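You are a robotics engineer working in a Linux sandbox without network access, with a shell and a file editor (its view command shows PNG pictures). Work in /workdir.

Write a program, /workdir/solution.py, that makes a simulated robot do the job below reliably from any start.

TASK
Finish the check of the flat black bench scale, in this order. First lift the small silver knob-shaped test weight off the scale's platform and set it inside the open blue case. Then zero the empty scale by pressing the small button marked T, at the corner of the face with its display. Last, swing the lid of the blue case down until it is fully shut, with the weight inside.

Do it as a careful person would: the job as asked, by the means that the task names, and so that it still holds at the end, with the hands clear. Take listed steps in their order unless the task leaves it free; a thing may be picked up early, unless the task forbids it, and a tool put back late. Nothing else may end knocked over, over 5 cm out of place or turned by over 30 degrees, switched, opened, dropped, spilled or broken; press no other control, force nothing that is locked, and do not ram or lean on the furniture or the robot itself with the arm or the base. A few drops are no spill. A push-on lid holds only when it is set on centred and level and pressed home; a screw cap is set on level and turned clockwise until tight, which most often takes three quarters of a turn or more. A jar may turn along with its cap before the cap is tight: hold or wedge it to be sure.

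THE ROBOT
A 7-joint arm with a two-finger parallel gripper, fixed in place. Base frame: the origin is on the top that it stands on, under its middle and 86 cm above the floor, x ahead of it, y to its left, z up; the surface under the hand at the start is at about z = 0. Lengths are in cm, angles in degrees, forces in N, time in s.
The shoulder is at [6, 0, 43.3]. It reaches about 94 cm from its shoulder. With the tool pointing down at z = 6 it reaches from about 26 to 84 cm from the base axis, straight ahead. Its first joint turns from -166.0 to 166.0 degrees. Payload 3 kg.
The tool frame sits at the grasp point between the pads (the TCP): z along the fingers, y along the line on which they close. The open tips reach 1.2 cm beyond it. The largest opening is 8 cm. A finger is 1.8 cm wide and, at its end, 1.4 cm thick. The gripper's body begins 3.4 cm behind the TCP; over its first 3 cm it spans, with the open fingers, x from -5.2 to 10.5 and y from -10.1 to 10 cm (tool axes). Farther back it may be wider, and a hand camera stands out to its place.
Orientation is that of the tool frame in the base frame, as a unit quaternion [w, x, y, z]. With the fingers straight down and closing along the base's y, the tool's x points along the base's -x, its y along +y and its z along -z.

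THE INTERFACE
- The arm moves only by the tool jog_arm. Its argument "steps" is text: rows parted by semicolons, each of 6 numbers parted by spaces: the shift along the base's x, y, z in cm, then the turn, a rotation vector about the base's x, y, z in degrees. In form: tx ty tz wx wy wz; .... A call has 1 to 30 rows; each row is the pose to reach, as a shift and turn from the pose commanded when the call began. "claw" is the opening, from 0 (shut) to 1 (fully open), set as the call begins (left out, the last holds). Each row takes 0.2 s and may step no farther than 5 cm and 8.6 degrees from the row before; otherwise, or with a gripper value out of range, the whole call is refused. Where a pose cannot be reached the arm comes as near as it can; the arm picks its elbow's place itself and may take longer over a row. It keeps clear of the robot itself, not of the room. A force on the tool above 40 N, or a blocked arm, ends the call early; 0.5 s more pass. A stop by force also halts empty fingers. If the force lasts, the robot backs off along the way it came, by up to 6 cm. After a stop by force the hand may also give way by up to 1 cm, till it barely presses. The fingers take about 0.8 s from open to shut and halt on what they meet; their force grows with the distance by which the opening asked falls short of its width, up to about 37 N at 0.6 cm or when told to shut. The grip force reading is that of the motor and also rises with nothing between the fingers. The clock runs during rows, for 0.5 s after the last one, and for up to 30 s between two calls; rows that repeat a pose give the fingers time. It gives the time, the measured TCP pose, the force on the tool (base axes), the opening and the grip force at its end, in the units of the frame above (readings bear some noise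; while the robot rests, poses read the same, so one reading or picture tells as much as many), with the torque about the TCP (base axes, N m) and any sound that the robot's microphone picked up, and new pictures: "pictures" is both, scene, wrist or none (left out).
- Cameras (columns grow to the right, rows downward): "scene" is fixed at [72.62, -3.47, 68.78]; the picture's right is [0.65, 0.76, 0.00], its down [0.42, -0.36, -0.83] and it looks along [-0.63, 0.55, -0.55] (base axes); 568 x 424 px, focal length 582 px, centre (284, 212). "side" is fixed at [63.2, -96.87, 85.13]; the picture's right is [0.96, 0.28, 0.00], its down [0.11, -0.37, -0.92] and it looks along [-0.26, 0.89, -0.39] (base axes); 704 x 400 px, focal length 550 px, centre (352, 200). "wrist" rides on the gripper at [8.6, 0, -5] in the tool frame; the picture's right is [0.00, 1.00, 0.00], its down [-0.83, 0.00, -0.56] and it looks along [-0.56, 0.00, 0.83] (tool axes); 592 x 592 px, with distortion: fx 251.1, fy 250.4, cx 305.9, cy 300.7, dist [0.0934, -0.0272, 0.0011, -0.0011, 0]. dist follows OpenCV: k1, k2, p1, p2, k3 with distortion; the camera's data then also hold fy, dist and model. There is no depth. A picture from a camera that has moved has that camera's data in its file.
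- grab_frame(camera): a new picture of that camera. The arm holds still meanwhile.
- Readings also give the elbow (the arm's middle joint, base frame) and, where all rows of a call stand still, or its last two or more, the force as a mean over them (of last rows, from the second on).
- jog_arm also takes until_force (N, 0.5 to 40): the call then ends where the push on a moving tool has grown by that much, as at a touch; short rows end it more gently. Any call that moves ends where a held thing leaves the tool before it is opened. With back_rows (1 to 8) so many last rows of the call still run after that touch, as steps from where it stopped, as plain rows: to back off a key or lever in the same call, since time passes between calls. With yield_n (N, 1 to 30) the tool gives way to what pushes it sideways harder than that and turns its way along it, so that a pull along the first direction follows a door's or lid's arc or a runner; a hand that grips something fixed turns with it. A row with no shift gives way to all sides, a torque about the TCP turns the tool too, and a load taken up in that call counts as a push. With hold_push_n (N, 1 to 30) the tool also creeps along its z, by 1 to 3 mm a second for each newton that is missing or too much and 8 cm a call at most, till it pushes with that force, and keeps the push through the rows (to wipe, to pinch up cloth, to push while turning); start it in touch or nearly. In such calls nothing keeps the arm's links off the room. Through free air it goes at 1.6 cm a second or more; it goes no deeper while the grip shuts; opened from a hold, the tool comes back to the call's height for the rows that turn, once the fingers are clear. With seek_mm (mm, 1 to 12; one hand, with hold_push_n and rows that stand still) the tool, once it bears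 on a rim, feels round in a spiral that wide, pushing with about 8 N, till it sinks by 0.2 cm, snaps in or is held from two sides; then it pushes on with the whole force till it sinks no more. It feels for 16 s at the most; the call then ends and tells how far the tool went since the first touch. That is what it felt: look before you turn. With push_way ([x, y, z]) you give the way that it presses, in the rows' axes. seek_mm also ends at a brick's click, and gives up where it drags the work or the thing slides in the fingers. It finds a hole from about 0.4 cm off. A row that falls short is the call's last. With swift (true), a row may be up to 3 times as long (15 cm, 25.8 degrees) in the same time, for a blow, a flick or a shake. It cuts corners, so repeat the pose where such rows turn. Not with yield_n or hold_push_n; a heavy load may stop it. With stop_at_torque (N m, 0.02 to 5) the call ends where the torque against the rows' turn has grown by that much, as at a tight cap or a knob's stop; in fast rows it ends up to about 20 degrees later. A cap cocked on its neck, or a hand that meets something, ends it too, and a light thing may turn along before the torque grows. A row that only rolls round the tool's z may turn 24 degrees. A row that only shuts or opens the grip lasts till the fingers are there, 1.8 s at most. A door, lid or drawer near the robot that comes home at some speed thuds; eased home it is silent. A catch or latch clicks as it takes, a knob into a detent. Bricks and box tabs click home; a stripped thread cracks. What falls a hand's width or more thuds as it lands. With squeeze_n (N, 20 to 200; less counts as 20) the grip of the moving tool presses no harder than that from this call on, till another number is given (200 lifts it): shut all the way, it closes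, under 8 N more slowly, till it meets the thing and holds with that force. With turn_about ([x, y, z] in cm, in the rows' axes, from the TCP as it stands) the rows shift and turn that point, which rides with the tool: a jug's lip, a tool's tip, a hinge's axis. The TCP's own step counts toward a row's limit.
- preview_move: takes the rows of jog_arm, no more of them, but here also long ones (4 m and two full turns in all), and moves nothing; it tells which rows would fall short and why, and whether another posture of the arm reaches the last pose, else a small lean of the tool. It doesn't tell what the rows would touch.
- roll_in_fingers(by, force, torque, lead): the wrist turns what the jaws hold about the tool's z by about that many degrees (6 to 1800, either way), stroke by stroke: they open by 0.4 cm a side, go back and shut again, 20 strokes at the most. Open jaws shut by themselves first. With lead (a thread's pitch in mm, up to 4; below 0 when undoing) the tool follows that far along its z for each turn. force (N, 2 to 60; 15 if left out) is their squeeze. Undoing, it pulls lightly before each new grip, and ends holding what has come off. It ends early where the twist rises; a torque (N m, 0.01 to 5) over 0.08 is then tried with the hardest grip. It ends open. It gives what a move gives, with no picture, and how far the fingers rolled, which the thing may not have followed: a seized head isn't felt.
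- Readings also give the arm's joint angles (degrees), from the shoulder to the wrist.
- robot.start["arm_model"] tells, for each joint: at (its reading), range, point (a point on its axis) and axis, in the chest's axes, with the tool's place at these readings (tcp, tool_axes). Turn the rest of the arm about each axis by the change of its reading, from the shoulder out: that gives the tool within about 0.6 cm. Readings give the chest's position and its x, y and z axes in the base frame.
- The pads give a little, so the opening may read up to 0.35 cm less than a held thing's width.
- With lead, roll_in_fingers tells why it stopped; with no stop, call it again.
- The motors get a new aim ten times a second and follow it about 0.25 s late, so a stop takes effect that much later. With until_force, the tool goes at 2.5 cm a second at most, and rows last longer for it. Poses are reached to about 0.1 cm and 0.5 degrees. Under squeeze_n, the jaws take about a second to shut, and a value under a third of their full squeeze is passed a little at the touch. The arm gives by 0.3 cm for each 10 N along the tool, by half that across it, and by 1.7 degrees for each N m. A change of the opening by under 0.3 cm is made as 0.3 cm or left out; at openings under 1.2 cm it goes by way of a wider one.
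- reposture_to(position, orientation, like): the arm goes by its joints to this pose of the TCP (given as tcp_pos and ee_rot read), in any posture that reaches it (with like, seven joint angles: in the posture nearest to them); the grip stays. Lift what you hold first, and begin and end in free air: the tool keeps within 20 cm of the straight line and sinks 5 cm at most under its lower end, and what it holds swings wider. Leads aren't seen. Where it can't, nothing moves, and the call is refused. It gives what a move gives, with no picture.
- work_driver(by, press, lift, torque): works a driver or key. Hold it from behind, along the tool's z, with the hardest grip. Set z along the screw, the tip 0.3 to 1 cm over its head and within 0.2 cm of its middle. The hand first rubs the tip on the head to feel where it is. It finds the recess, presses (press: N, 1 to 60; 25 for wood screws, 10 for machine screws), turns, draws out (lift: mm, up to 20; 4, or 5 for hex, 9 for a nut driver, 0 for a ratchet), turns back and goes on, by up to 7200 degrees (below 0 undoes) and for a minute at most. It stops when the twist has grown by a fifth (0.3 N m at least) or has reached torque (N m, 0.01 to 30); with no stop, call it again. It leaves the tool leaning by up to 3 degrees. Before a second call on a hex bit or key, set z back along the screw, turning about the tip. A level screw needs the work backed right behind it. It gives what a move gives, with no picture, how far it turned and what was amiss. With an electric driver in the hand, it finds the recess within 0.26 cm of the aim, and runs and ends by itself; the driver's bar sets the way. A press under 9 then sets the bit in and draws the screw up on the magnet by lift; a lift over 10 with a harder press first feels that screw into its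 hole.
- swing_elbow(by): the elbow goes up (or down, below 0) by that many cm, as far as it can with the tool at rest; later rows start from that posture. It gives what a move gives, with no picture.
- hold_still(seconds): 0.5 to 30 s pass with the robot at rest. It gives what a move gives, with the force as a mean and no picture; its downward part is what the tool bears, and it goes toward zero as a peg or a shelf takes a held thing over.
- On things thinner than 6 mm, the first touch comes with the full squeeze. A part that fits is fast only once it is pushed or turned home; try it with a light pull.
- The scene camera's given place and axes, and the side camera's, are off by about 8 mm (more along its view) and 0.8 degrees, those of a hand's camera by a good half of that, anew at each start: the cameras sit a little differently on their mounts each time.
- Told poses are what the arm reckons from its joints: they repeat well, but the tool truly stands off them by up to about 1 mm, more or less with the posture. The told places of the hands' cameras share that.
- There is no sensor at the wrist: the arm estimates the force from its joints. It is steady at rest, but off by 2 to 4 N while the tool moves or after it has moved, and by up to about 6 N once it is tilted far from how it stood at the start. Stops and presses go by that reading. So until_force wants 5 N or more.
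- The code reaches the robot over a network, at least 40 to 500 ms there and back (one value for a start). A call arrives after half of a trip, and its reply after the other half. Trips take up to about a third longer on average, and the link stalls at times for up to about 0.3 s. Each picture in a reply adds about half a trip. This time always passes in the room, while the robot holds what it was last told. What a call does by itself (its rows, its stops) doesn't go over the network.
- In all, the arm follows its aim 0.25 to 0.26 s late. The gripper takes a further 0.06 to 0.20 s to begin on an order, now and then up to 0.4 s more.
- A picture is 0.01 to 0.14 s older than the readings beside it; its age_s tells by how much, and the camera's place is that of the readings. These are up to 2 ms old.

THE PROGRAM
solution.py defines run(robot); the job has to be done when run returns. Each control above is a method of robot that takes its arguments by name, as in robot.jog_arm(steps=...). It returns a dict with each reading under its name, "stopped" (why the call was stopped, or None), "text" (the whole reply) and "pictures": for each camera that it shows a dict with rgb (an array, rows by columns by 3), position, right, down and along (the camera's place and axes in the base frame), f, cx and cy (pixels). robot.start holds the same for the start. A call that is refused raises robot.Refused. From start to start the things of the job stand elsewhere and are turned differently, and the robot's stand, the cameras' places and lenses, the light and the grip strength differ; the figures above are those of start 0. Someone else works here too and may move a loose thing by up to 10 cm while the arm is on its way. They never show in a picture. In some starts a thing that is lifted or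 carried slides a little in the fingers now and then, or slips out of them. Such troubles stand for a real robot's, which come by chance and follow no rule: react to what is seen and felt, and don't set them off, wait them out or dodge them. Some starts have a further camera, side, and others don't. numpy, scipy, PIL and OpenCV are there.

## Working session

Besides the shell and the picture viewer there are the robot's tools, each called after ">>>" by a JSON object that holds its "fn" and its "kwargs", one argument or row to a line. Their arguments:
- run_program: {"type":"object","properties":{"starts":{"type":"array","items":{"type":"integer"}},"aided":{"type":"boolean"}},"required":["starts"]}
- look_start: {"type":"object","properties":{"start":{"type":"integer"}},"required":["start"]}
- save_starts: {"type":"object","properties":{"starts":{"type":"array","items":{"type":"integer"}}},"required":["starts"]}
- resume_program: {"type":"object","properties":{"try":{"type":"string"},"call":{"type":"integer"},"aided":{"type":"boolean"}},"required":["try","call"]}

Start 0 reads:
t: 0.0
tcp_pos: [1.2, 40.82, 32.81]
ee_rot: [0.0, 0.0, 1.0, 0.001]
ft_force: [0.0, 0.0, 0.0]
torque: [0.0, 0.0, 0.0]
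grip_width: 8.0
gripper_force: 0.0
joint angles: [57.1, -18.8, 40.7, 151.0, 17.4, 44.7, 83.9]
elbow: [-0.81, -0.71, 75.22]
chest position: [-0.02, 0.0, 43.28]
chest axes: [[1.0, 0.0002, 0.0], [-0.0002, 1.0, 0.0], [0.0, 0.0, 1.0]]
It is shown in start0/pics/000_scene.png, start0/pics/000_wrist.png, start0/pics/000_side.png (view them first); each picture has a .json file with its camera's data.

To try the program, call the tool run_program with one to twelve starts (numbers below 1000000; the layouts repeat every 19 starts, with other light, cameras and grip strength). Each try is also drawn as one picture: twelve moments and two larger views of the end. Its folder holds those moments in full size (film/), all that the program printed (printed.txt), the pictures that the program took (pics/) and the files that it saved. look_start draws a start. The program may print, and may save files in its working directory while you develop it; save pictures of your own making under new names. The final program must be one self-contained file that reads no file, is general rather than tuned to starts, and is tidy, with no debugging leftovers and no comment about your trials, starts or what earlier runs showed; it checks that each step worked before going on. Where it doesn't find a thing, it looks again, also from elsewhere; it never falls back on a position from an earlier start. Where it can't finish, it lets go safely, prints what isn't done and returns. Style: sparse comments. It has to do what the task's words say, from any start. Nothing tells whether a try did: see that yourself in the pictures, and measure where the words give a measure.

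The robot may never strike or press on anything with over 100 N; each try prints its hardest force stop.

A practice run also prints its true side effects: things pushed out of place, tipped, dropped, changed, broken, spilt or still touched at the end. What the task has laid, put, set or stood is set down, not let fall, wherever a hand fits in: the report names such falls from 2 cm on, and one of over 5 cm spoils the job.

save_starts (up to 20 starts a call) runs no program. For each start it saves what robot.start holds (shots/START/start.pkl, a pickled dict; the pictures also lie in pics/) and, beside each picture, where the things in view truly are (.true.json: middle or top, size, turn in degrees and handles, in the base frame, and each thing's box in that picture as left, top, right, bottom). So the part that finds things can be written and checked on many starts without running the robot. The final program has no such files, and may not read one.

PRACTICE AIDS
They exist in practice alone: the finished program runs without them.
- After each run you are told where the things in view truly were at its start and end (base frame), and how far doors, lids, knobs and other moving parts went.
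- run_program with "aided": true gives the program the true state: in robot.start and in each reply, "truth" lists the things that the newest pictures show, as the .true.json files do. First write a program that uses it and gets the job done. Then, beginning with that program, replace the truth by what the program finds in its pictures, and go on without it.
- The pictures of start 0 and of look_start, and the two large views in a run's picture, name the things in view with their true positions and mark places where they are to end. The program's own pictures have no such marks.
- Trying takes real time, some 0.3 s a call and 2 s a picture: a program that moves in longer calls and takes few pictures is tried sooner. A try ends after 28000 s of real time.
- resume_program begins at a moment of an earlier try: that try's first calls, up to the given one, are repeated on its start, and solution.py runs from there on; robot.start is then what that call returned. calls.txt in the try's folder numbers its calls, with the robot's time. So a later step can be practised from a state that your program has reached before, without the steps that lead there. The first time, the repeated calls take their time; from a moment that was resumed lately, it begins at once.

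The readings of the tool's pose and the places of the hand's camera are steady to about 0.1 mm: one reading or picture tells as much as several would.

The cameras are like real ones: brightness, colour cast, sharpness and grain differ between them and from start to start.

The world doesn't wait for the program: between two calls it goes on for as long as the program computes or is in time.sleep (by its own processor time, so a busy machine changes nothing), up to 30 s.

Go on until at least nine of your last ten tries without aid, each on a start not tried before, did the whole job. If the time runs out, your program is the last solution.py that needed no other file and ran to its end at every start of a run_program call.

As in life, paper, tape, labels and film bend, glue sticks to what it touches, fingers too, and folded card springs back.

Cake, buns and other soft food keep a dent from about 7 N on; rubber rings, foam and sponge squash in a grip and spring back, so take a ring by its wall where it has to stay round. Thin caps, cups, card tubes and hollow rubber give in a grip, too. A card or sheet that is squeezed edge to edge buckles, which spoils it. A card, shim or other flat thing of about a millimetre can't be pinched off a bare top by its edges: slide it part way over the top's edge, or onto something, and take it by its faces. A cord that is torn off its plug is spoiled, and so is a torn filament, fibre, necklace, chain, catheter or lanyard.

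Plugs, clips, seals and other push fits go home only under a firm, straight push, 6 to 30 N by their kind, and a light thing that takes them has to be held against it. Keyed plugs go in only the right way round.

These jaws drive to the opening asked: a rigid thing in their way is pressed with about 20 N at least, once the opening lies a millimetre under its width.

```bash
cd /workdir; ls -laR . | head -50; cat start0/pics/*.json; nproc; python3 -V; python3 -c "import cv2, scipy, numpy; print(cv2.__version__, scipy.__version__, numpy.__version__)"; pip list 2>/dev/null
```

```text
.:
total 16
drwxr-xr-x  4 agent agent 4096 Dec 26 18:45 .
drwxr-xr-x 22 root  root  4096 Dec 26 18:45 ..
drwxr-xr-x  2 agent agent 4096 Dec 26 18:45 pics
drwxr-xr-x  3 agent agent 4096 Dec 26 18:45 start0

./pics:
total 8
drwxr-xr-x 2 agent agent 4096 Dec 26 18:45 .
drwxr-xr-x 4 agent agent 4096 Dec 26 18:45 ..

./start0:
total 12
drwxr-xr-x 3 agent agent 4096 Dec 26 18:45 .
drwxr-xr-x 4 agent agent 4096 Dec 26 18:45 ..
drwxr-xr-x 2 agent agent 4096 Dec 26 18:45 pics

./start0/pics:
total 1160
drwxr-xr-x 2 agent agent   4096 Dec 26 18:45 .
drwxr-xr-x 3 agent agent   4096 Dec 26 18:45 ..
-rw-r--r-- 1 agent agent    190 Jan  1  1970 000_scene.json
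-rw-r--r-- 1 agent agent 332709 Jan  1  1970 000_scene.png
-rw-r--r-- 1 agent agent    190 Jan  1  1970 000_side.json
-rw-r--r-- 1 agent agent 383866 Jan  1  1970 000_side.png
-rw-r--r-- 1 agent agent    272 Jan  1  1970 000_wrist.json
-rw-r--r-- 1 agent agent 445524 Jan  1  1970 000_wrist.png
{"position": [72.62, -3.47, 68.78], "right": [0.6534, 0.757, 0.0], "down": [0.417, -0.36, -0.8346], "along": [-0.6318, 0.5453, -0.5509], "f": 582.5, "cx": 284.0, "cy": 212.0, "age_s": 0.048}{"position": [63.2, -96.87, 85.13], "right": [0.96, 0.28, 0.0], "down": [0.1084, -0.3716, -0.9221], "along": [-0.2582, 0.8852, -0.3871], "f": 549.5, "cx": 352.0, "cy": 200.0, "age_s": 0.048}{"position": [-7.46, 40.81, 37.81], "right": [-0.0001, 1.0, 0.0021], "down": [0.8271, -0.0011, 0.5619], "along": [0.5619, 0.0018, -0.8271], "f": 251.1, "cx": 305.9, "cy": 300.7, "fy": 250.4, "dist": [0.0934, -0.0272, 0.0011, -0.0011, 0], "model": "radial", "age_s": 0.022}2
Python 3.13.15
4.12.0 1.16.1 2.3.5
```

View /workdir/start0/pics/000_scene.png

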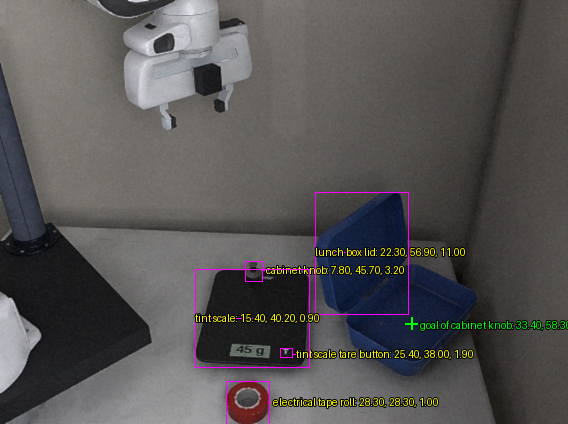

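View /workdir/start0/pics/000_wrist.png

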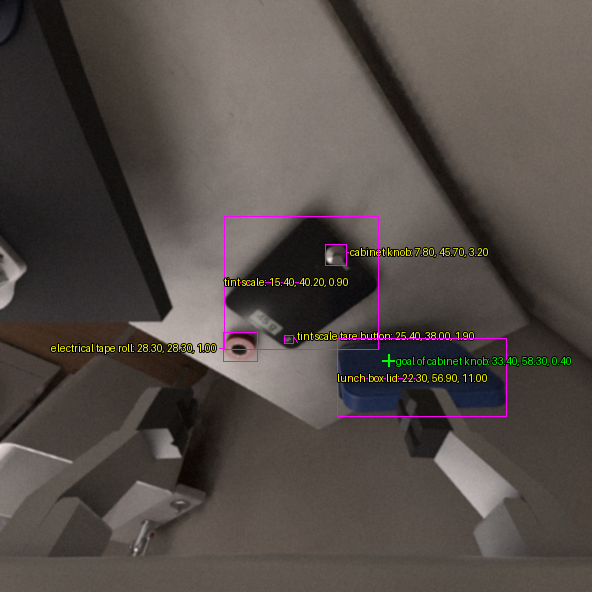

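View /workdir/start0/pics/000_side.png

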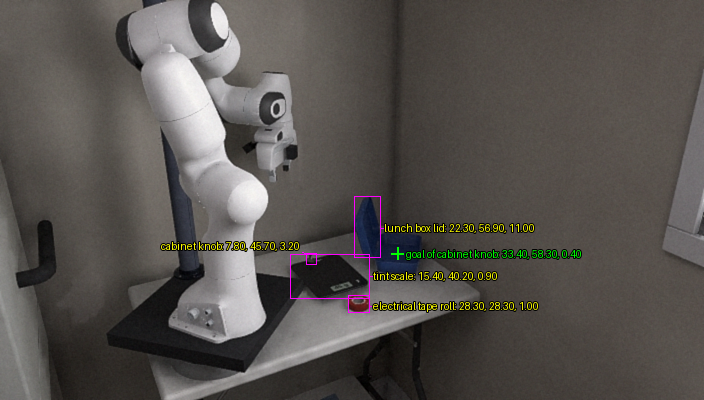

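>>> {"fn": "save_starts", "kwargs": {
  "starts": [0,1,2,3,4,5,6,7,8,9,10,11,12,13,14,15,16,17,18]
}}

```text
shots/0: start.pkl, pics/000_scene.true.json, pics/000_wrist.true.json, pics/000_side.true.json
shots/1: start.pkl, pics/000_scene.true.json, pics/000_wrist.true.json, pics/000_side.true.json
shots/2: start.pkl, pics/000_scene.true.json, pics/000_wrist.true.json, pics/000_side.true.json
shots/3: start.pkl, pics/000_scene.true.json, pics/000_wrist.true.json, pics/000_side.true.json
shots/4: start.pkl, pics/000_scene.true.json, pics/000_wrist.true.json, pics/000_side.true.json
shots/5: start.pkl, pics/000_scene.true.json, pics/000_wrist.true.json, pics/000_side.true.json
shots/6: start.pkl, pics/000_scene.true.json, pics/000_wrist.true.json, pics/000_side.true.json
shots/7: start.pkl, pics/000_scene.true.json, pics/000_wrist.true.json, pics/000_side.true.json
shots/8: start.pkl, pics/000_scene.true.json, pics/000_wrist.true.json, pics/000_side.true.json
shots/9: start.pkl, pics/000_scene.true.json, pics/000_wrist.true.json, pics/000_side.true.json
shots/10: start.pkl, pics/000_scene.true.json, pics/000_wrist.true.json, pics/000_side.true.json
shots/11: start.pkl, pics/000_scene.true.json, pics/000_wrist.true.json, pics/000_side.true.json
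shots/12: start.pkl, pics/000_scene.true.json, pics/000_wrist.true.json, pics/000_side.true.json
shots/13: start.pkl, pics/000_scene.true.json, pics/000_wrist.true.json, pics/000_side.true.json
shots/14: start.pkl, pics/000_scene.true.json, pics/000_wrist.true.json, pics/000_side.true.json
shots/15: start.pkl, pics/000_scene.true.json, pics/000_wrist.true.json, pics/000_side.true.json
shots/16: start.pkl, pics/000_scene.true.json, pics/000_wrist.true.json, pics/000_side.true.json
shots/17: start.pkl, pics/000_scene.true.json, pics/000_wrist.true.json, pics/000_side.true.json
shots/18: start.pkl, pics/000_scene.true.json, pics/000_wrist.true.json, pics/000_side.true.json
```

```bash
cd /workdir; ls shots/0 shots/0/pics; cat shots/0/pics/000_scene.true.json; echo; python3 -c "
import pickle, numpy as np
s=pickle.load(open('shots/0/start.pkl','rb'))
for k,v in s.items():
    if k=='pictures':
        for c,p in v.items(): print(c,{a:(b if a!='rgb' else b.shape) for a,b in p.items()})
    else: print(k,repr(v))
"
```

```text
shots/0:
pics
start.pkl

shots/0/pics:
000_scene.json
000_scene.png
000_scene.true.json
000_side.json
000_side.png
000_side.true.json
000_wrist.json
000_wrist.png
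000_wrist.true.json
{"time_s": 0.0, "things": [{"name": "cabinet knob", "centre": [7.8, 45.7, 3.2], "size": [3.2, 3.0, 2.7], "yaw": 87.0, "tilt": 0, "foot_top_z": [1.8, 4.5], "box": [245, 261, 262, 281]}, {"name": "lunch box", "top": [33.4, 58.3, 0.4], "size": [18.2, 11.0], "yaw": 97.0}, {"name": "tint scale tare button", "centre": [25.4, 38.0, 1.9], "handles": [[25.4, 38.0, 2.1]], "moves": "slides", "axis": [0.0, 0.0, -1.0], "now": -0.0, "shut_open": [0.0, 0.2], "box": [280, 348, 292, 357]}, {"name": "lunch box lid", "centre": [22.3, 56.9, 11.0], "handles": [[22.1, 56.9, 18.1]], "moves": "turns", "axis": [0.12, -0.99, 0.0], "pivot": [26.3, 57.4, 4.5], "now": 105.0, "shut_open": [0.0, 105.0], "box": [315, 192, 408, 314]}, {"name": "tint scale", "centre": [15.4, 40.2, 0.9], "size": [17.0, 22.0, 1.8], "yaw": 45.0, "tilt": 0, "foot_top_z": [0.0, 1.8], "box": [195, 269, 309, 367]}, {"name": "electrical tape roll", "centre": [28.3, 28.3, 1.0], "size": [6.0, 5.7, 1.9], "yaw": -135.0, "tilt": 0, "foot_top_z": [0.0, 1.9], "box": [226, 381, 269, 424]}]}
stopped None
text 't: 0.0\ntcp_pos: [1.2, 40.82, 32.81]\nee_rot: [0.0, 0.0, 1.0, 0.001]\nft_force: [0.0, 0.0, 0.0]\ntorque: [0.0, 0.0, 0.0]\ngrip_width: 8.0\ngripper_force: 0.0\njoint angles: [57.1, -18.8, 40.7, 151.0, 17.4, 44.7, 83.9]\nelbow: [-0.81, -0.71, 75.22]\nchest position: [-0.02, 0.0, 43.28]\nchest axes: [[1.0, 0.0002, 0.0], [-0.0002, 1.0, 0.0], [0.0, 0.0, 1.0]]'
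t 0.0
tcp_pos [1.2, 40.82, 32.81]
ee_rot [0.0, 0.0, 1.0, 0.001]
ft_force [0.0, 0.0, 0.0]
torque [0.0, 0.0, 0.0]
grip_width 8.0
gripper_force 0.0
joint angles [57.1, -18.8, 40.7, 151.0, 17.4, 44.7, 83.9]
elbow [-0.81, -0.71, 75.22]
chest position [-0.02, 0.0, 43.28]
chest axes [[1.0, 0.0002, 0.0], [-0.0002, 1.0, 0.0], [0.0, 0.0, 1.0]]
scene {'position': array([72.62, -3.47, 68.78]), 'right': array([0.6534, 0.757 , 0.    ]), 'down': array([ 0.417 , -0.36  , -0.8346]), 'along': array([-0.6318,  0.5453, -0.5509]), 'f': 582.5, 'cx': 284.0, 'cy': 212.0, 'age_s': 0.048, 'rgb': (424, 568, 3)}
wrist {'position': array([-7.46, 40.81, 37.81]), 'right': array([-1.0e-04,  1.0e+00,  2.1e-03]), 'down': array([ 0.8271, -0.0011,  0.5619]), 'along': array([ 0.5619,  0.0018, -0.8271]), 'f': 251.1, 'cx': 305.9, 'cy': 300.7, 'fy': 250.4, 'dist': array([ 0.0934, -0.0272,  0.0011, -0.0011,  0.    ]), 'model': 'radial', 'age_s': 0.022, 'rgb': (592, 592, 3)}
side {'position': array([ 63.2 , -96.87,  85.13]), 'right': array([0.96, 0.28, 0.  ]), 'down': array([ 0.1084, -0.3716, -0.9221]), 'along': array([-0.2582,  0.8852, -0.3871]), 'f': 549.5, 'cx': 352.0, 'cy': 200.0, 'age_s': 0.048, 'rgb': (400, 704, 3)}
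arm_model {'at': [57.13, -18.78, 40.73, 151.04, 17.36, 44.68, 83.85], 'range': [[-164.0, 164.0], [-99.0, 99.0], [-164.0, 164.0], [6.0, 174.0], [-164.0, 164.0], [-33.0, 179.0], [-209.0, 119.0]], 'point': [[6.0, 0.0, 0.0], [6.0, 0.0, 0.0], [0.48, -8.54, 29.92], [-0.83, -0.65, 31.93], [0.25, 32.05, 10.2], [0.25, 32.05, 10.2], [1.2, 40.81, -0.49]], 'axis': [[0.0, 0.0, 1.0], [-0.8399, 0.5427, 0.0], [-0.1747, -0.2704, 0.9468], [-0.9718, -0.1076, -0.21], [0.0761, 0.6997, -0.7103], [-0.9941, 0.108, 0.0], [0.0001, 0.0011, -1.0]], 'slides': [False, False, False, False, False, False, False], 'tcp': [1.2, 40.82, -10.49], 'tool_axes': [[-1.0, 0.0009, -0.0001], [0.0009, 1.0, 0.0011], [0.0001, 0.0011, -1.0]]}
```

```bash
cd /workdir; cat > summ.py <<'E'
import pickle, json, numpy as np, sys, glob
for i in map(int,sys.argv[1:]):
    s=pickle.load(open(f'shots/{i}/start.pkl','rb'))
    T={}
    for f in glob.glob(f'shots/{i}/pics/*.true.json'):
        for t in json.load(open(f))['things']: T[t['name']]=t
    print('==',i,s['tcp_pos'],s['ee_rot'],s['joint angles'],{c:(p['rgb'].shape[:2],p['f'],np.round(p['position']).tolist()) for c,p in s['pictures'].items()})
    for n,t in T.items():
        print('    ',{k:v for k,v in t.items() if k not in('box','moves')})
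E
python3 summ.py $(seq 0 18)
```

```text
== 0 [1.2, 40.82, 32.81] [0.0, 0.0, 1.0, 0.001] [57.1, -18.8, 40.7, 151.0, 17.4, 44.7, 83.9] {'scene': ((424, 568), 582.5, [73.0, -3.0, 69.0]), 'wrist': ((592, 592), 251.1, [-7.0, 41.0, 38.0]), 'side': ((400, 704), 549.5, [63.0, -97.0, 85.0])}
     {'name': 'cabinet knob', 'centre': [7.8, 45.7, 3.2], 'size': [3.2, 3.0, 2.7], 'yaw': 87.0, 'tilt': 0, 'foot_top_z': [1.8, 4.5]}
     {'name': 'lunch box', 'top': [33.4, 58.3, 0.4], 'size': [18.2, 11.0], 'yaw': 97.0}
     {'name': 'tint scale tare button', 'centre': [25.4, 38.0, 1.9], 'handles': [[25.4, 38.0, 2.1]], 'axis': [0.0, 0.0, -1.0], 'now': -0.0, 'shut_open': [0.0, 0.2]}
     {'name': 'lunch box lid', 'centre': [22.3, 56.9, 11.0], 'handles': [[22.1, 56.9, 18.1]], 'axis': [0.12, -0.99, 0.0], 'pivot': [26.3, 57.4, 4.5], 'now': 105.0, 'shut_open': [0.0, 105.0]}
     {'name': 'tint scale', 'centre': [15.4, 40.2, 0.9], 'size': [17.0, 22.0, 1.8], 'yaw': 45.0, 'tilt': 0, 'foot_top_z': [0.0, 1.8]}
     {'name': 'electrical tape roll', 'centre': [28.3, 28.3, 1.0], 'size': [6.0, 5.7, 1.9], 'yaw': -135.0, 'tilt': 0, 'foot_top_z': [0.0, 1.9]}
== 1 [-7.43, 32.8, 42.12] [-0.001, 0.0, 1.0, -0.001] [21.2, 96.3, 123.1, 145.3, -65.1, 113.4, -190.1] {'scene': ((424, 568), 542.9, [65.0, 21.0, 87.0]), 'wrist': ((592, 592), 251.1, [-16.0, 33.0, 47.0]), 'side': ((400, 704), 549.5, [84.0, -56.0, 45.0])}
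     {'name': 'cabinet knob', 'centre': [9.6, 37.3, 3.2], 'size': [3.2, 3.0, 2.7], 'yaw': 162.0, 'tilt': 0, 'foot_top_z': [1.8, 4.5]}
     {'name': 'lunch box', 'top': [31.0, 52.9, 0.4], 'size': [18.2, 11.0], 'yaw': -48.0}
     {'name': 'tint scale tare button', 'centre': [28.9, 34.5, 1.9], 'handles': [[28.9, 34.5, 2.1]], 'axis': [0.0, 0.0, -1.0], 'now': -0.0, 'shut_open': [0.0, 0.2]}
     {'name': 'lunch box lid', 'centre': [39.3, 60.4, 11.0], 'handles': [[39.4, 60.5, 18.1]], 'axis': [-0.67, 0.74, 0.0], 'pivot': [36.2, 57.6, 4.5], 'now': 105.0, 'shut_open': [0.0, 105.0]}
== 2 [18.21, 40.03, 39.7] [0.0, 0.0, 1.0, 0.0] [71.7, -20.0, 1.3, 145.3, 0.6, 54.7, 72.6] {'scene': ((424, 568), 582.5, [68.0, -17.0, 68.0]), 'wrist': ((592, 592), 251.1, [10.0, 40.0, 45.0]), 'side': ((400, 704), 549.5, [66.0, -106.0, 78.0])}
     {'name': 'cabinet knob', 'centre': [19.8, 31.4, 3.2], 'size': [3.2, 3.0, 2.7], 'yaw': -51.0, 'tilt': 0, 'foot_top_z': [1.8, 4.5]}
     {'name': 'lunch box', 'centre': [39.5, 47.9, 2.2], 'size': [21.0, 13.8, 4.3], 'yaw': 47.0, 'tilt': 0, 'foot_top_z': [0.0, 4.3]}
     {'name': 'tint scale tare button', 'centre': [25.4, 30.9, 1.9], 'handles': [[25.4, 30.9, 2.1]], 'axis': [0.0, 0.0, -1.0], 'now': -0.0, 'shut_open': [0.0, 0.2]}
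     {'name': 'lunch box lid', 'centre': [31.4, 55.6, 11.0], 'handles': [[31.2, 55.7, 18.1]], 'axis': [-0.69, -0.73, 0.0], 'pivot': [34.4, 52.8, 4.5], 'now': 105.0, 'shut_open': [0.0, 105.0]}
     {'name': 'tint scale', 'centre': [15.4, 33.1, 0.9], 'size': [17.0, 22.0, 1.8], 'yaw': 45.0, 'tilt': 0, 'foot_top_z': [0.0, 1.8]}
     {'name': 'electrical tape roll', 'centre': [28.3, 21.2, 1.0], 'size': [6.0, 5.7, 1.9], 'yaw': -135.0, 'tilt': 0, 'foot_top_z': [0.0, 1.9]}
== 3 [35.47, 24.13, 41.1] [0.0, 0.0, 1.0, 0.0] [38.3, -28.3, 1.0, 150.1, 0.5, 58.1, 38.9] {'scene': ((424, 568), 582.5, [74.0, -15.0, 63.0]), 'wrist': ((592, 592), 251.1, [27.0, 24.0, 46.0]), 'side': ((400, 704), 549.5, [146.0, -53.0, 68.0])}
     {'name': 'cabinet knob', 'centre': [22.2, 40.3, 3.2], 'size': [3.2, 3.0, 2.7], 'yaw': -44.0, 'tilt': 0, 'foot_top_z': [1.8, 4.5]}
     {'name': 'lunch box', 'top': [37.7, 55.1, 0.4], 'size': [18.2, 11.0], 'yaw': 115.0}
     {'name': 'tint scale tare button', 'centre': [25.4, 38.0, 1.9], 'handles': [[25.4, 38.0, 2.1]], 'axis': [0.0, 0.0, -1.0], 'now': -0.0, 'shut_open': [0.0, 0.2]}
     {'name': 'lunch box lid', 'centre': [27.6, 50.3, 11.0], 'handles': [[27.4, 50.3, 18.1]], 'axis': [0.42, -0.91, 0.0], 'pivot': [31.2, 52.1, 4.5], 'now': 105.0, 'shut_open': [0.0, 105.0]}
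     {'name': 'electrical tape roll', 'centre': [28.3, 28.3, 1.0], 'size': [6.0, 5.7, 1.9], 'yaw': -135.0, 'tilt': 0, 'foot_top_z': [0.0, 1.9]}
== 4 [9.32, 50.1, 34.79] [0.0, 0.0, 1.0, 0.0] [80.6, -1.6, 5.6, 133.7, 0.2, 48.0, 86.0] {'scene': ((424, 568), 582.5, [63.0, -13.0, 61.0]), 'wrist': ((592, 592), 251.1, [1.0, 50.0, 40.0]), 'side': ((400, 704), 549.5, [105.0, -78.0, 69.0])}
     {'name': 'cabinet knob', 'centre': [20.4, 44.9, 3.2], 'size': [3.2, 3.0, 2.7], 'yaw': 10.0, 'tilt': 0, 'foot_top_z': [1.8, 4.5]}
     {'name': 'lunch box', 'centre': [28.4, 62.9, 2.2], 'size': [21.0, 13.8, 4.3], 'yaw': -107.0, 'tilt': 0, 'foot_top_z': [0.0, 4.3]}
     {'name': 'tint scale tare button', 'centre': [25.4, 38.0, 1.9], 'handles': [[25.4, 38.0, 2.1]], 'axis': [0.0, 0.0, -1.0], 'now': -0.0, 'shut_open': [0.0, 0.2]}
     {'name': 'lunch box lid', 'centre': [39.1, 59.7, 11.0], 'handles': [[39.3, 59.7, 18.1]], 'axis': [0.29, 0.96, 0.0], 'pivot': [35.2, 60.9, 4.5], 'now': 105.0, 'shut_open': [0.0, 105.0]}
     {'name': 'tint scale', 'centre': [15.4, 40.2, 0.9], 'size': [17.0, 22.0, 1.8], 'yaw': 45.0, 'tilt': 0, 'foot_top_z': [0.0, 1.8]}
     {'name': 'electrical tape roll', 'centre': [28.3, 28.3, 1.0], 'size': [6.0, 5.7, 1.9], 'yaw': -135.0, 'tilt': 0, 'foot_top_z': [0.0, 1.9]}
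== 5 [24.71, 33.55, 41.07] [0.002, 0.001, 1.0, 0.001] [59.6, -27.7, 1.2, 149.7, 0.5, 57.8, 60.5] {'scene': ((424, 568), 582.5, [71.0, -10.0, 66.0]), 'wrist': ((592, 592), 251.1, [16.0, 34.0, 46.0]), 'side': ((400, 704), 549.5, [114.0, -76.0, 76.0])}
     {'name': 'cabinet knob', 'centre': [23.3, 33.5, 3.2], 'size': [3.2, 3.0, 2.7], 'yaw': 131.0, 'tilt': 0, 'foot_top_z': [1.8, 4.5]}
     {'name': 'lunch box', 'top': [35.7, 53.1, 0.4], 'size': [18.2, 11.0], 'yaw': 176.0}
     {'name': 'tint scale tare button', 'centre': [28.9, 34.5, 1.9], 'handles': [[28.9, 34.5, 2.1]], 'axis': [0.0, 0.0, -1.0], 'now': -0.0, 'shut_open': [0.0, 0.2]}
     {'name': 'lunch box lid', 'centre': [34.8, 42.0, 11.0], 'handles': [[34.8, 41.8, 18.1]], 'axis': [1.0, -0.08, 0.0], 'pivot': [35.1, 46.0, 4.5], 'now': 105.0, 'shut_open': [0.0, 105.0]}
     {'name': 'tint scale', 'centre': [19.0, 36.7, 0.9], 'size': [17.0, 22.0, 1.8], 'yaw': 45.0, 'tilt': 0, 'foot_top_z': [0.0, 1.8]}
     {'name': 'electrical tape roll', 'centre': [31.8, 24.8, 1.0], 'size': [6.0, 5.7, 1.9], 'yaw': -135.0, 'tilt': 0, 'foot_top_z': [0.0, 1.9]}
== 6 [17.63, 35.96, 33.95] [0.0, 0.0, 1.0, 0.0] [70.9, -22.0, 1.2, 156.5, 0.6, 45.6, 71.6] {'scene': ((424, 568), 582.5, [102.0, -10.0, 93.0]), 'wrist': ((592, 592), 251.1, [9.0, 36.0, 39.0]), 'side': ((400, 704), 549.5, [50.0, -36.0, 46.0])}
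     {'name': 'cabinet knob', 'centre': [14.4, 36.5, 3.2], 'size': [3.2, 3.0, 2.7], 'yaw': 53.0, 'tilt': 0, 'foot_top_z': [1.8, 4.5]}
     {'name': 'lunch box', 'centre': [39.4, 53.1, 2.2], 'size': [21.0, 13.8, 4.3], 'yaw': 135.0, 'tilt': 0, 'foot_top_z': [0.0, 4.3]}
     {'name': 'tint scale tare button', 'centre': [25.4, 38.0, 1.9], 'handles': [[25.4, 38.0, 2.1]], 'axis': [0.0, 0.0, -1.0], 'now': -0.0, 'shut_open': [0.0, 0.2]}
     {'name': 'lunch box lid', 'centre': [31.5, 45.2, 11.0], 'handles': [[31.4, 45.0, 18.1]], 'axis': [0.71, -0.7, 0.0], 'pivot': [34.4, 48.1, 4.5], 'now': 105.0, 'shut_open': [0.0, 105.0]}
     {'name': 'tint scale', 'centre': [15.4, 40.2, 0.9], 'size': [17.0, 22.0, 1.8], 'yaw': 45.0, 'tilt': 0, 'foot_top_z': [0.0, 1.8]}
     {'name': 'electrical tape roll', 'centre': [28.3, 28.3, 1.0], 'size': [6.0, 5.7, 1.9], 'yaw': -135.0, 'tilt': 0, 'foot_top_z': [0.0, 1.9]}
== 7 [18.93, 27.74, 35.1] [0.001, -0.001, 1.0, 0.0] [18.4, -55.3, 49.4, 164.1, 42.9, 66.2, 31.4] {'scene': ((424, 568), 544.1, [51.0, -51.0, 72.0]), 'wrist': ((592, 592), 251.1, [10.0, 28.0, 40.0]), 'side': ((400, 704), 549.5, [-1.0, -95.0, 51.0])}
     {'name': 'cabinet knob', 'centre': [28.0, 20.7, 3.2], 'size': [3.2, 3.0, 2.7], 'yaw': 35.0, 'tilt': 0, 'foot_top_z': [1.8, 4.5]}
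     {'name': 'lunch box', 'top': [57.7, 23.1, 0.4], 'size': [18.2, 11.0], 'yaw': -97.0}
     {'name': 'tint scale tare button', 'centre': [39.8, 3.9, 1.9], 'handles': [[39.8, 3.9, 2.1]], 'axis': [0.0, 0.0, -1.0], 'now': -0.0, 'shut_open': [0.0, 0.2]}
     {'name': 'lunch box lid', 'centre': [68.8, 21.7, 11.0], 'handles': [[69.0, 21.6, 18.1]], 'axis': [0.13, 0.99, 0.0], 'pivot': [64.8, 22.2, 4.5], 'now': 105.0, 'shut_open': [0.0, 105.0]}
     {'name': 'tint scale', 'centre': [34.3, 12.5, 0.9], 'size': [17.0, 22.0, 1.8], 'yaw': 0.0, 'tilt': 0, 'foot_top_z': [0.0, 1.8]}
== 8 [-5.62, 33.16, 37.82] [0.001, -0.003, 1.0, 0.001] [107.5, -31.7, 1.9, 157.9, 1.1, 53.7, 108.2] {'scene': ((424, 568), 582.5, [82.0, 4.0, 62.0]), 'wrist': ((592, 592), 251.1, [-14.0, 33.0, 43.0]), 'side': ((400, 704), 549.5, [123.0, -72.0, 58.0])}
     {'name': 'cabinet knob', 'centre': [25.8, 35.1, 3.2], 'size': [3.2, 3.0, 2.7], 'yaw': 149.0, 'tilt': 0, 'foot_top_z': [1.8, 4.5]}
     {'name': 'lunch box', 'top': [34.2, 54.7, 0.4], 'size': [18.2, 11.0], 'yaw': 6.0}
     {'name': 'tint scale tare button', 'centre': [28.9, 34.5, 1.9], 'handles': [[28.9, 34.5, 2.1]], 'axis': [0.0, 0.0, -1.0], 'now': -0.0, 'shut_open': [0.0, 0.2]}
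     {'name': 'lunch box lid', 'centre': [33.0, 65.9, 11.0], 'handles': [[33.0, 66.1, 18.1]], 'axis': [-0.99, -0.11, 0.0], 'pivot': [33.5, 61.8, 4.5], 'now': 105.0, 'shut_open': [0.0, 105.0]}
     {'name': 'tint scale', 'centre': [19.0, 36.7, 0.9], 'size': [17.0, 22.0, 1.8], 'yaw': 45.0, 'tilt': 0, 'foot_top_z': [0.0, 1.8]}
== 9 [6.06, 41.54, 35.73] [0.0, 0.0, 1.0, 0.0] [64.8, -18.7, 25.2, 148.7, 10.5, 48.8, 81.9] {'scene': ((424, 568), 582.5, [42.0, -32.0, 68.0]), 'wrist': ((592, 592), 251.1, [-3.0, 42.0, 41.0]), 'side': ((400, 704), 549.5, [102.0, -50.0, 46.0])}
     {'name': 'cabinet knob', 'centre': [8.6, 37.3, 3.2], 'size': [3.2, 3.0, 2.7], 'yaw': -66.0, 'tilt': 0, 'foot_top_z': [1.8, 4.5]}
     {'name': 'lunch box', 'top': [43.7, 48.4, 0.4], 'size': [18.2, 11.0], 'yaw': -40.0}
     {'name': 'tint scale tare button', 'centre': [25.4, 38.0, 1.9], 'handles': [[25.4, 38.0, 2.1]], 'axis': [0.0, 0.0, -1.0], 'now': -0.0, 'shut_open': [0.0, 0.2]}
     {'name': 'lunch box lid', 'centre': [50.8, 57.0, 11.0], 'handles': [[51.0, 57.1, 18.1]], 'axis': [-0.77, 0.64, 0.0], 'pivot': [48.2, 53.8, 4.5], 'now': 105.0, 'shut_open': [0.0, 105.0]}
     {'name': 'tint scale', 'centre': [15.4, 40.2, 0.9], 'size': [17.0, 22.0, 1.8], 'yaw': 45.0, 'tilt': 0, 'foot_top_z': [0.0, 1.8]}
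     {'name': 'electrical tape roll', 'centre': [28.3, 28.3, 1.0], 'size': [6.0, 5.7, 1.9], 'yaw': -135.0, 'tilt': 0, 'foot_top_z': [0.0, 1.9]}
== 10 [45.21, 16.97, 38.1] [0.0, -0.001, 1.0, 0.001] [20.9, -17.1, 2.4, 145.1, 1.0, 52.0, 22.6] {'scene': ((424, 568), 582.5, [74.0, -18.0, 67.0]), 'wrist': ((592, 592), 251.1, [37.0, 17.0, 43.0]), 'side': ((400, 704), 549.5, [59.0, -114.0, 66.0])}
     {'name': 'cabinet knob', 'centre': [16.7, 44.6, 3.2], 'size': [3.2, 3.0, 2.7], 'yaw': -9.0, 'tilt': 0, 'foot_top_z': [1.8, 4.5]}
     {'name': 'lunch box', 'top': [37.5, 47.5, 0.4], 'size': [18.2, 11.0], 'yaw': -66.0}
     {'name': 'tint scale tare button', 'centre': [28.9, 34.5, 1.9], 'handles': [[28.9, 34.5, 2.1]], 'axis': [0.0, 0.0, -1.0], 'now': -0.0, 'shut_open': [0.0, 0.2]}
     {'name': 'lunch box lid', 'centre': [47.8, 52.0, 11.0], 'handles': [[48.0, 52.0, 18.1]], 'axis': [-0.4, 0.92, 0.0], 'pivot': [44.0, 50.3, 4.5], 'now': 105.0, 'shut_open': [0.0, 105.0]}
     {'name': 'electrical tape roll', 'centre': [31.8, 24.8, 1.0], 'size': [6.0, 5.7, 1.9], 'yaw': -135.0, 'tilt': 0, 'foot_top_z': [0.0, 1.9]}
== 11 [26.66, 45.41, 40.95] [-0.001, 0.001, 1.0, -0.002] [61.5, -6.8, 3.9, 129.8, 0.6, 57.2, 65.2] {'scene': ((424, 568), 582.5, [44.0, -32.0, 67.0]), 'wrist': ((592, 592), 251.1, [18.0, 45.0, 46.0]), 'side': ((400, 704), 549.5, [97.0, -98.0, 65.0])}
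     {'name': 'cabinet knob', 'centre': [11.4, 40.0, 3.2], 'size': [3.2, 3.0, 2.7], 'yaw': -28.0, 'tilt': 0, 'foot_top_z': [1.8, 4.5]}
     {'name': 'lunch box', 'centre': [46.0, 43.2, 2.2], 'size': [21.0, 13.8, 4.3], 'yaw': 146.0, 'tilt': 0, 'foot_top_z': [0.0, 4.3]}
     {'name': 'tint scale tare button', 'centre': [25.4, 38.0, 1.9], 'handles': [[25.4, 38.0, 2.1]], 'axis': [0.0, 0.0, -1.0], 'now': -0.0, 'shut_open': [0.0, 0.2]}
     {'name': 'lunch box lid', 'centre': [39.7, 34.0, 11.0], 'handles': [[39.6, 33.8, 18.1]], 'axis': [0.83, -0.56, 0.0], 'pivot': [42.0, 37.3, 4.5], 'now': 105.0, 'shut_open': [0.0, 105.0]}
     {'name': 'tint scale', 'centre': [15.4, 40.2, 0.9], 'size': [17.0, 22.0, 1.8], 'yaw': 45.0, 'tilt': 0, 'foot_top_z': [0.0, 1.8]}
     {'name': 'electrical tape roll', 'centre': [28.3, 28.3, 1.0], 'size': [6.0, 5.7, 1.9], 'yaw': -135.0, 'tilt': 0, 'foot_top_z': [0.0, 1.9]}
== 12 [-1.79, 41.01, 32.75] [0.0, 0.0, 1.0, 0.0] [51.9, -20.1, 50.0, 149.6, 21.6, 45.7, 84.7] {'scene': ((424, 568), 582.5, [40.0, -3.0, 86.0]), 'wrist': ((592, 592), 251.1, [-10.0, 41.0, 38.0]), 'side': ((400, 704), 549.5, [78.0, -52.0, 53.0])}
     {'name': 'cabinet knob', 'centre': [20.9, 39.1, 3.2], 'size': [3.2, 3.0, 2.7], 'yaw': -146.0, 'tilt': 0, 'foot_top_z': [1.8, 4.5]}
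     {'name': 'lunch box', 'top': [26.7, 61.8, 0.4], 'size': [18.2, 11.0], 'yaw': -108.0}
     {'name': 'tint scale tare button', 'centre': [25.4, 38.0, 1.9], 'handles': [[25.4, 38.0, 2.1]], 'axis': [0.0, 0.0, -1.0], 'now': -0.0, 'shut_open': [0.0, 0.2]}
     {'name': 'lunch box lid', 'centre': [37.3, 58.3, 11.0], 'handles': [[37.5, 58.2, 18.1]], 'axis': [0.31, 0.95, 0.0], 'pivot': [33.5, 59.6, 4.5], 'now': 105.0, 'shut_open': [0.0, 105.0]}
     {'name': 'tint scale', 'centre': [15.4, 40.2, 0.9], 'size': [17.0, 22.0, 1.8], 'yaw': 45.0, 'tilt': 0, 'foot_top_z': [0.0, 1.8]}
== 13 [42.24, 35.06, 32.24] [0.0, 0.0, 1.0, 0.0] [43.7, 1.2, 0.3, 134.5, 0.0, 44.3, 44.1] {'scene': ((424, 568), 556.4, [76.0, -3.0, 62.0]), 'wrist': ((592, 592), 251.1, [34.0, 35.0, 37.0]), 'side': ((400, 704), 549.5, [60.0, -64.0, 55.0])}
     {'name': 'cabinet knob', 'centre': [10.3, 41.1, 3.2], 'size': [3.2, 3.0, 2.7], 'yaw': 88.0, 'tilt': 0, 'foot_top_z': [1.8, 4.5]}
     {'name': 'lunch box', 'centre': [24.4, 60.5, 2.2], 'size': [21.0, 13.8, 4.3], 'yaw': -51.0, 'tilt': 0, 'foot_top_z': [0.0, 4.3]}
     {'name': 'tint scale tare button', 'centre': [25.4, 30.9, 1.9], 'handles': [[25.4, 30.9, 2.1]], 'axis': [0.0, 0.0, -1.0], 'now': -0.0, 'shut_open': [0.0, 0.2]}
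     {'name': 'lunch box lid', 'centre': [33.1, 67.5, 11.0], 'handles': [[33.2, 67.6, 18.1]], 'axis': [-0.63, 0.78, 0.0], 'pivot': [29.9, 64.9, 4.5], 'now': 105.0, 'shut_open': [0.0, 105.0]}
     {'name': 'electrical tape roll', 'centre': [28.3, 21.2, 1.0], 'size': [6.0, 5.7, 1.9], 'yaw': -135.0, 'tilt': 0, 'foot_top_z': [0.0, 1.9]}
     {'name': 'tint scale', 'centre': [15.4, 33.1, 0.9], 'size': [17.0, 22.0, 1.8], 'yaw': 45.0, 'tilt': 0, 'foot_top_z': [0.0, 1.8]}
== 14 [42.05, 24.16, 34.77] [-0.001, 0.0, 1.0, 0.0] [32.0, -12.7, 1.9, 146.2, 0.6, 46.5, 33.4] {'scene': ((424, 568), 582.5, [102.0, -22.0, 92.0]), 'wrist': ((592, 592), 251.1, [33.0, 24.0, 40.0]), 'side': ((400, 704), 549.5, [141.0, -68.0, 54.0])}
     {'name': 'cabinet knob', 'centre': [21.1, 40.9, 3.2], 'size': [3.2, 3.0, 2.7], 'yaw': 41.0, 'tilt': 0, 'foot_top_z': [1.8, 4.5]}
     {'name': 'lunch box', 'top': [31.9, 62.2, 0.4], 'size': [18.2, 11.0], 'yaw': 116.0}
     {'name': 'tint scale tare button', 'centre': [25.4, 38.0, 1.9], 'handles': [[25.4, 38.0, 2.1]], 'axis': [0.0, 0.0, -1.0], 'now': -0.0, 'shut_open': [0.0, 0.2]}
     {'name': 'lunch box lid', 'centre': [21.9, 57.2, 11.0], 'handles': [[21.7, 57.1, 18.1]], 'axis': [0.44, -0.9, 0.0], 'pivot': [25.5, 59.0, 4.5], 'now': 105.0, 'shut_open': [0.0, 105.0]}
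     {'name': 'electrical tape roll', 'centre': [28.3, 28.3, 1.0], 'size': [6.0, 5.7, 1.9], 'yaw': -135.0, 'tilt': 0, 'foot_top_z': [0.0, 1.9]}
== 15 [46.92, 17.04, 34.73] [-0.001, -0.001, 1.0, 0.0] [20.6, -11.1, 2.0, 144.5, 0.5, 46.6, 22.1] {'scene': ((424, 568), 582.5, [86.0, 9.0, 84.0]), 'wrist': ((592, 592), 251.1, [38.0, 17.0, 40.0]), 'side': ((400, 704), 549.5, [67.0, -43.0, 41.0])}
     {'name': 'cabinet knob', 'centre': [19.5, 37.8, 3.2], 'size': [3.2, 3.0, 2.7], 'yaw': -131.0, 'tilt': 0, 'foot_top_z': [1.8, 4.5]}
     {'name': 'lunch box', 'top': [39.9, 52.6, 0.4], 'size': [18.2, 11.0], 'yaw': 26.0}
     {'name': 'tint scale tare button', 'centre': [25.4, 38.0, 1.9], 'handles': [[25.4, 38.0, 2.1]], 'axis': [0.0, 0.0, -1.0], 'now': -0.0, 'shut_open': [0.0, 0.2]}
     {'name': 'lunch box lid', 'centre': [35.0, 62.7, 11.0], 'handles': [[34.9, 62.9, 18.1]], 'axis': [-0.9, -0.44, 0.0], 'pivot': [36.8, 59.0, 4.5], 'now': 105.0, 'shut_open': [0.0, 105.0]}
     {'name': 'electrical tape roll', 'centre': [28.3, 28.3, 1.0], 'size': [6.0, 5.7, 1.9], 'yaw': -135.0, 'tilt': 0, 'foot_top_z': [0.0, 1.9]}
== 16 [12.53, 42.73, 40.72] [0.0, 0.0, 1.0, 0.0] [77.1, -18.3, 4.1, 142.0, 1.5, 56.3, 80.1] {'scene': ((424, 568), 499.3, [79.0, 14.0, 75.0]), 'wrist': ((592, 592), 251.1, [4.0, 43.0, 46.0]), 'side': ((400, 704), 549.3, [52.0, -33.0, 43.0])}
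     {'name': 'cabinet knob', 'centre': [21.7, 42.1, 3.2], 'size': [3.2, 3.0, 2.7], 'yaw': -53.0, 'tilt': 0, 'foot_top_z': [1.8, 4.5]}
     {'name': 'lunch box', 'top': [45.3, 47.0, 0.4], 'size': [18.2, 11.0], 'yaw': 136.0}
     {'name': 'tint scale tare button', 'centre': [28.9, 34.5, 1.9], 'handles': [[28.9, 34.5, 2.1]], 'axis': [0.0, 0.0, -1.0], 'now': -0.0, 'shut_open': [0.0, 0.2]}
     {'name': 'lunch box lid', 'centre': [37.6, 39.0, 11.0], 'handles': [[37.4, 38.8, 18.1]], 'axis': [0.72, -0.69, 0.0], 'pivot': [40.4, 41.9, 4.5], 'now': 105.0, 'shut_open': [0.0, 105.0]}
     {'name': 'tint scale', 'centre': [19.0, 36.7, 0.9], 'size': [17.0, 22.0, 1.8], 'yaw': 45.0, 'tilt': 0, 'foot_top_z': [0.0, 1.8]}
== 17 [43.74, 26.05, 35.49] [0.0, -0.001, 1.0, -0.001] [31.4, -9.3, 3.3, 141.4, 0.5, 48.0, 34.1] {'scene': ((424, 568), 582.5, [91.0, -46.0, 90.0]), 'wrist': ((592, 592), 251.1, [35.0, 26.0, 40.0]), 'side': ((400, 704), 549.5, [60.0, -48.0, 36.0])}
     {'name': 'cabinet knob', 'centre': [20.9, 29.9, 3.2], 'size': [3.2, 3.0, 2.7], 'yaw': 172.0, 'tilt': 0, 'foot_top_z': [1.8, 4.5]}
     {'name': 'lunch box', 'centre': [47.9, 42.5, 2.2], 'size': [21.0, 13.8, 4.3], 'yaw': 23.0, 'tilt': 0, 'foot_top_z': [0.0, 4.3]}
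     {'name': 'tint scale tare button', 'centre': [28.9, 34.5, 1.9], 'handles': [[28.9, 34.5, 2.1]], 'axis': [0.0, 0.0, -1.0], 'now': -0.0, 'shut_open': [0.0, 0.2]}
     {'name': 'lunch box lid', 'centre': [43.5, 52.8, 11.0], 'handles': [[43.4, 53.0, 18.1]], 'axis': [-0.92, -0.39, 0.0], 'pivot': [45.1, 49.0, 4.5], 'now': 105.0, 'shut_open': [0.0, 105.0]}
     {'name': 'electrical tape roll', 'centre': [31.8, 24.7, 1.0], 'size': [6.0, 5.7, 1.9], 'yaw': -135.0, 'tilt': 0, 'foot_top_z': [0.0, 1.9]}
     {'name': 'tint scale', 'centre': [19.0, 36.6, 0.9], 'size': [17.0, 22.0, 1.8], 'yaw': 45.0, 'tilt': 0, 'foot_top_z': [0.0, 1.8]}
== 18 [-6.0, 33.09, 42.12] [0.0, -0.001, 1.0, 0.001] [110.6, -34.8, -0.6, 153.5, -0.4, 61.3, 110.2] {'scene': ((424, 568), 582.5, [80.0, -44.0, 78.0]), 'wrist': ((592, 592), 251.1, [-15.0, 33.0, 47.0]), 'side': ((400, 704), 549.5, [138.0, -125.0, 63.0])}
     {'name': 'cabinet knob', 'centre': [18.5, 35.6, 3.2], 'size': [3.2, 3.0, 2.7], 'yaw': 147.0, 'tilt': 0, 'foot_top_z': [1.8, 4.5]}
     {'name': 'lunch box', 'top': [24.5, 60.7, 0.4], 'size': [18.2, 11.0], 'yaw': 152.0}
     {'name': 'tint scale tare button', 'centre': [25.4, 30.9, 1.9], 'handles': [[25.4, 30.9, 2.1]], 'axis': [0.0, 0.0, -1.0], 'now': -0.0, 'shut_open': [0.0, 0.2]}
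     {'name': 'lunch box lid', 'centre': [19.3, 50.9, 11.0], 'handles': [[19.2, 50.7, 18.1]], 'axis': [0.88, -0.47, 0.0], 'pivot': [21.2, 54.5, 4.5], 'now': 105.0, 'shut_open': [0.0, 105.0]}
```

```bash
cd /workdir; cat > mont.py <<'E'
import pickle, numpy as np, sys, cv2
cam=sys.argv[1]; out=sys.argv[2]
ims=[]
for i in map(int,sys.argv[3:]):
    s=pickle.load(open(f'shots/{i}/start.pkl','rb'))
    if cam not in s['pictures']: continue
    im=s['pictures'][cam]['rgb'][:,:,::-1].copy()
    W,H=(500,500) if cam=='wrist' else (500,375)
    sc=min(W/im.shape[1],H/im.shape[0]); im=cv2.resize(im,None,fx=sc,fy=sc,interpolation=cv2.INTER_AREA)
    o=np.zeros((H,W,3),np.uint8); o[:im.shape[0],:im.shape[1]]=im[:H,:W]
    cv2.putText(o,str(i),(5,20),0,0.7,(0,255,255),2); ims.append(o)
while len(ims)%4: ims.append(np.zeros_like(ims[0]))
cv2.imwrite(out,np.vstack([np.hstack(ims[k:k+4]) for k in range(0,len(ims),4)]))
E
mkdir -p v; python3 mont.py scene v/m_scene.png $(seq 0 18); python3 mont.py wrist v/m_wrist1.png $(seq 0 11);python3 mont.py wrist v/m_wrist2.png $(seq 12 18); python3 mont.py side v/m_side.png $(seq 0 18)
```

```text
(no output)
```

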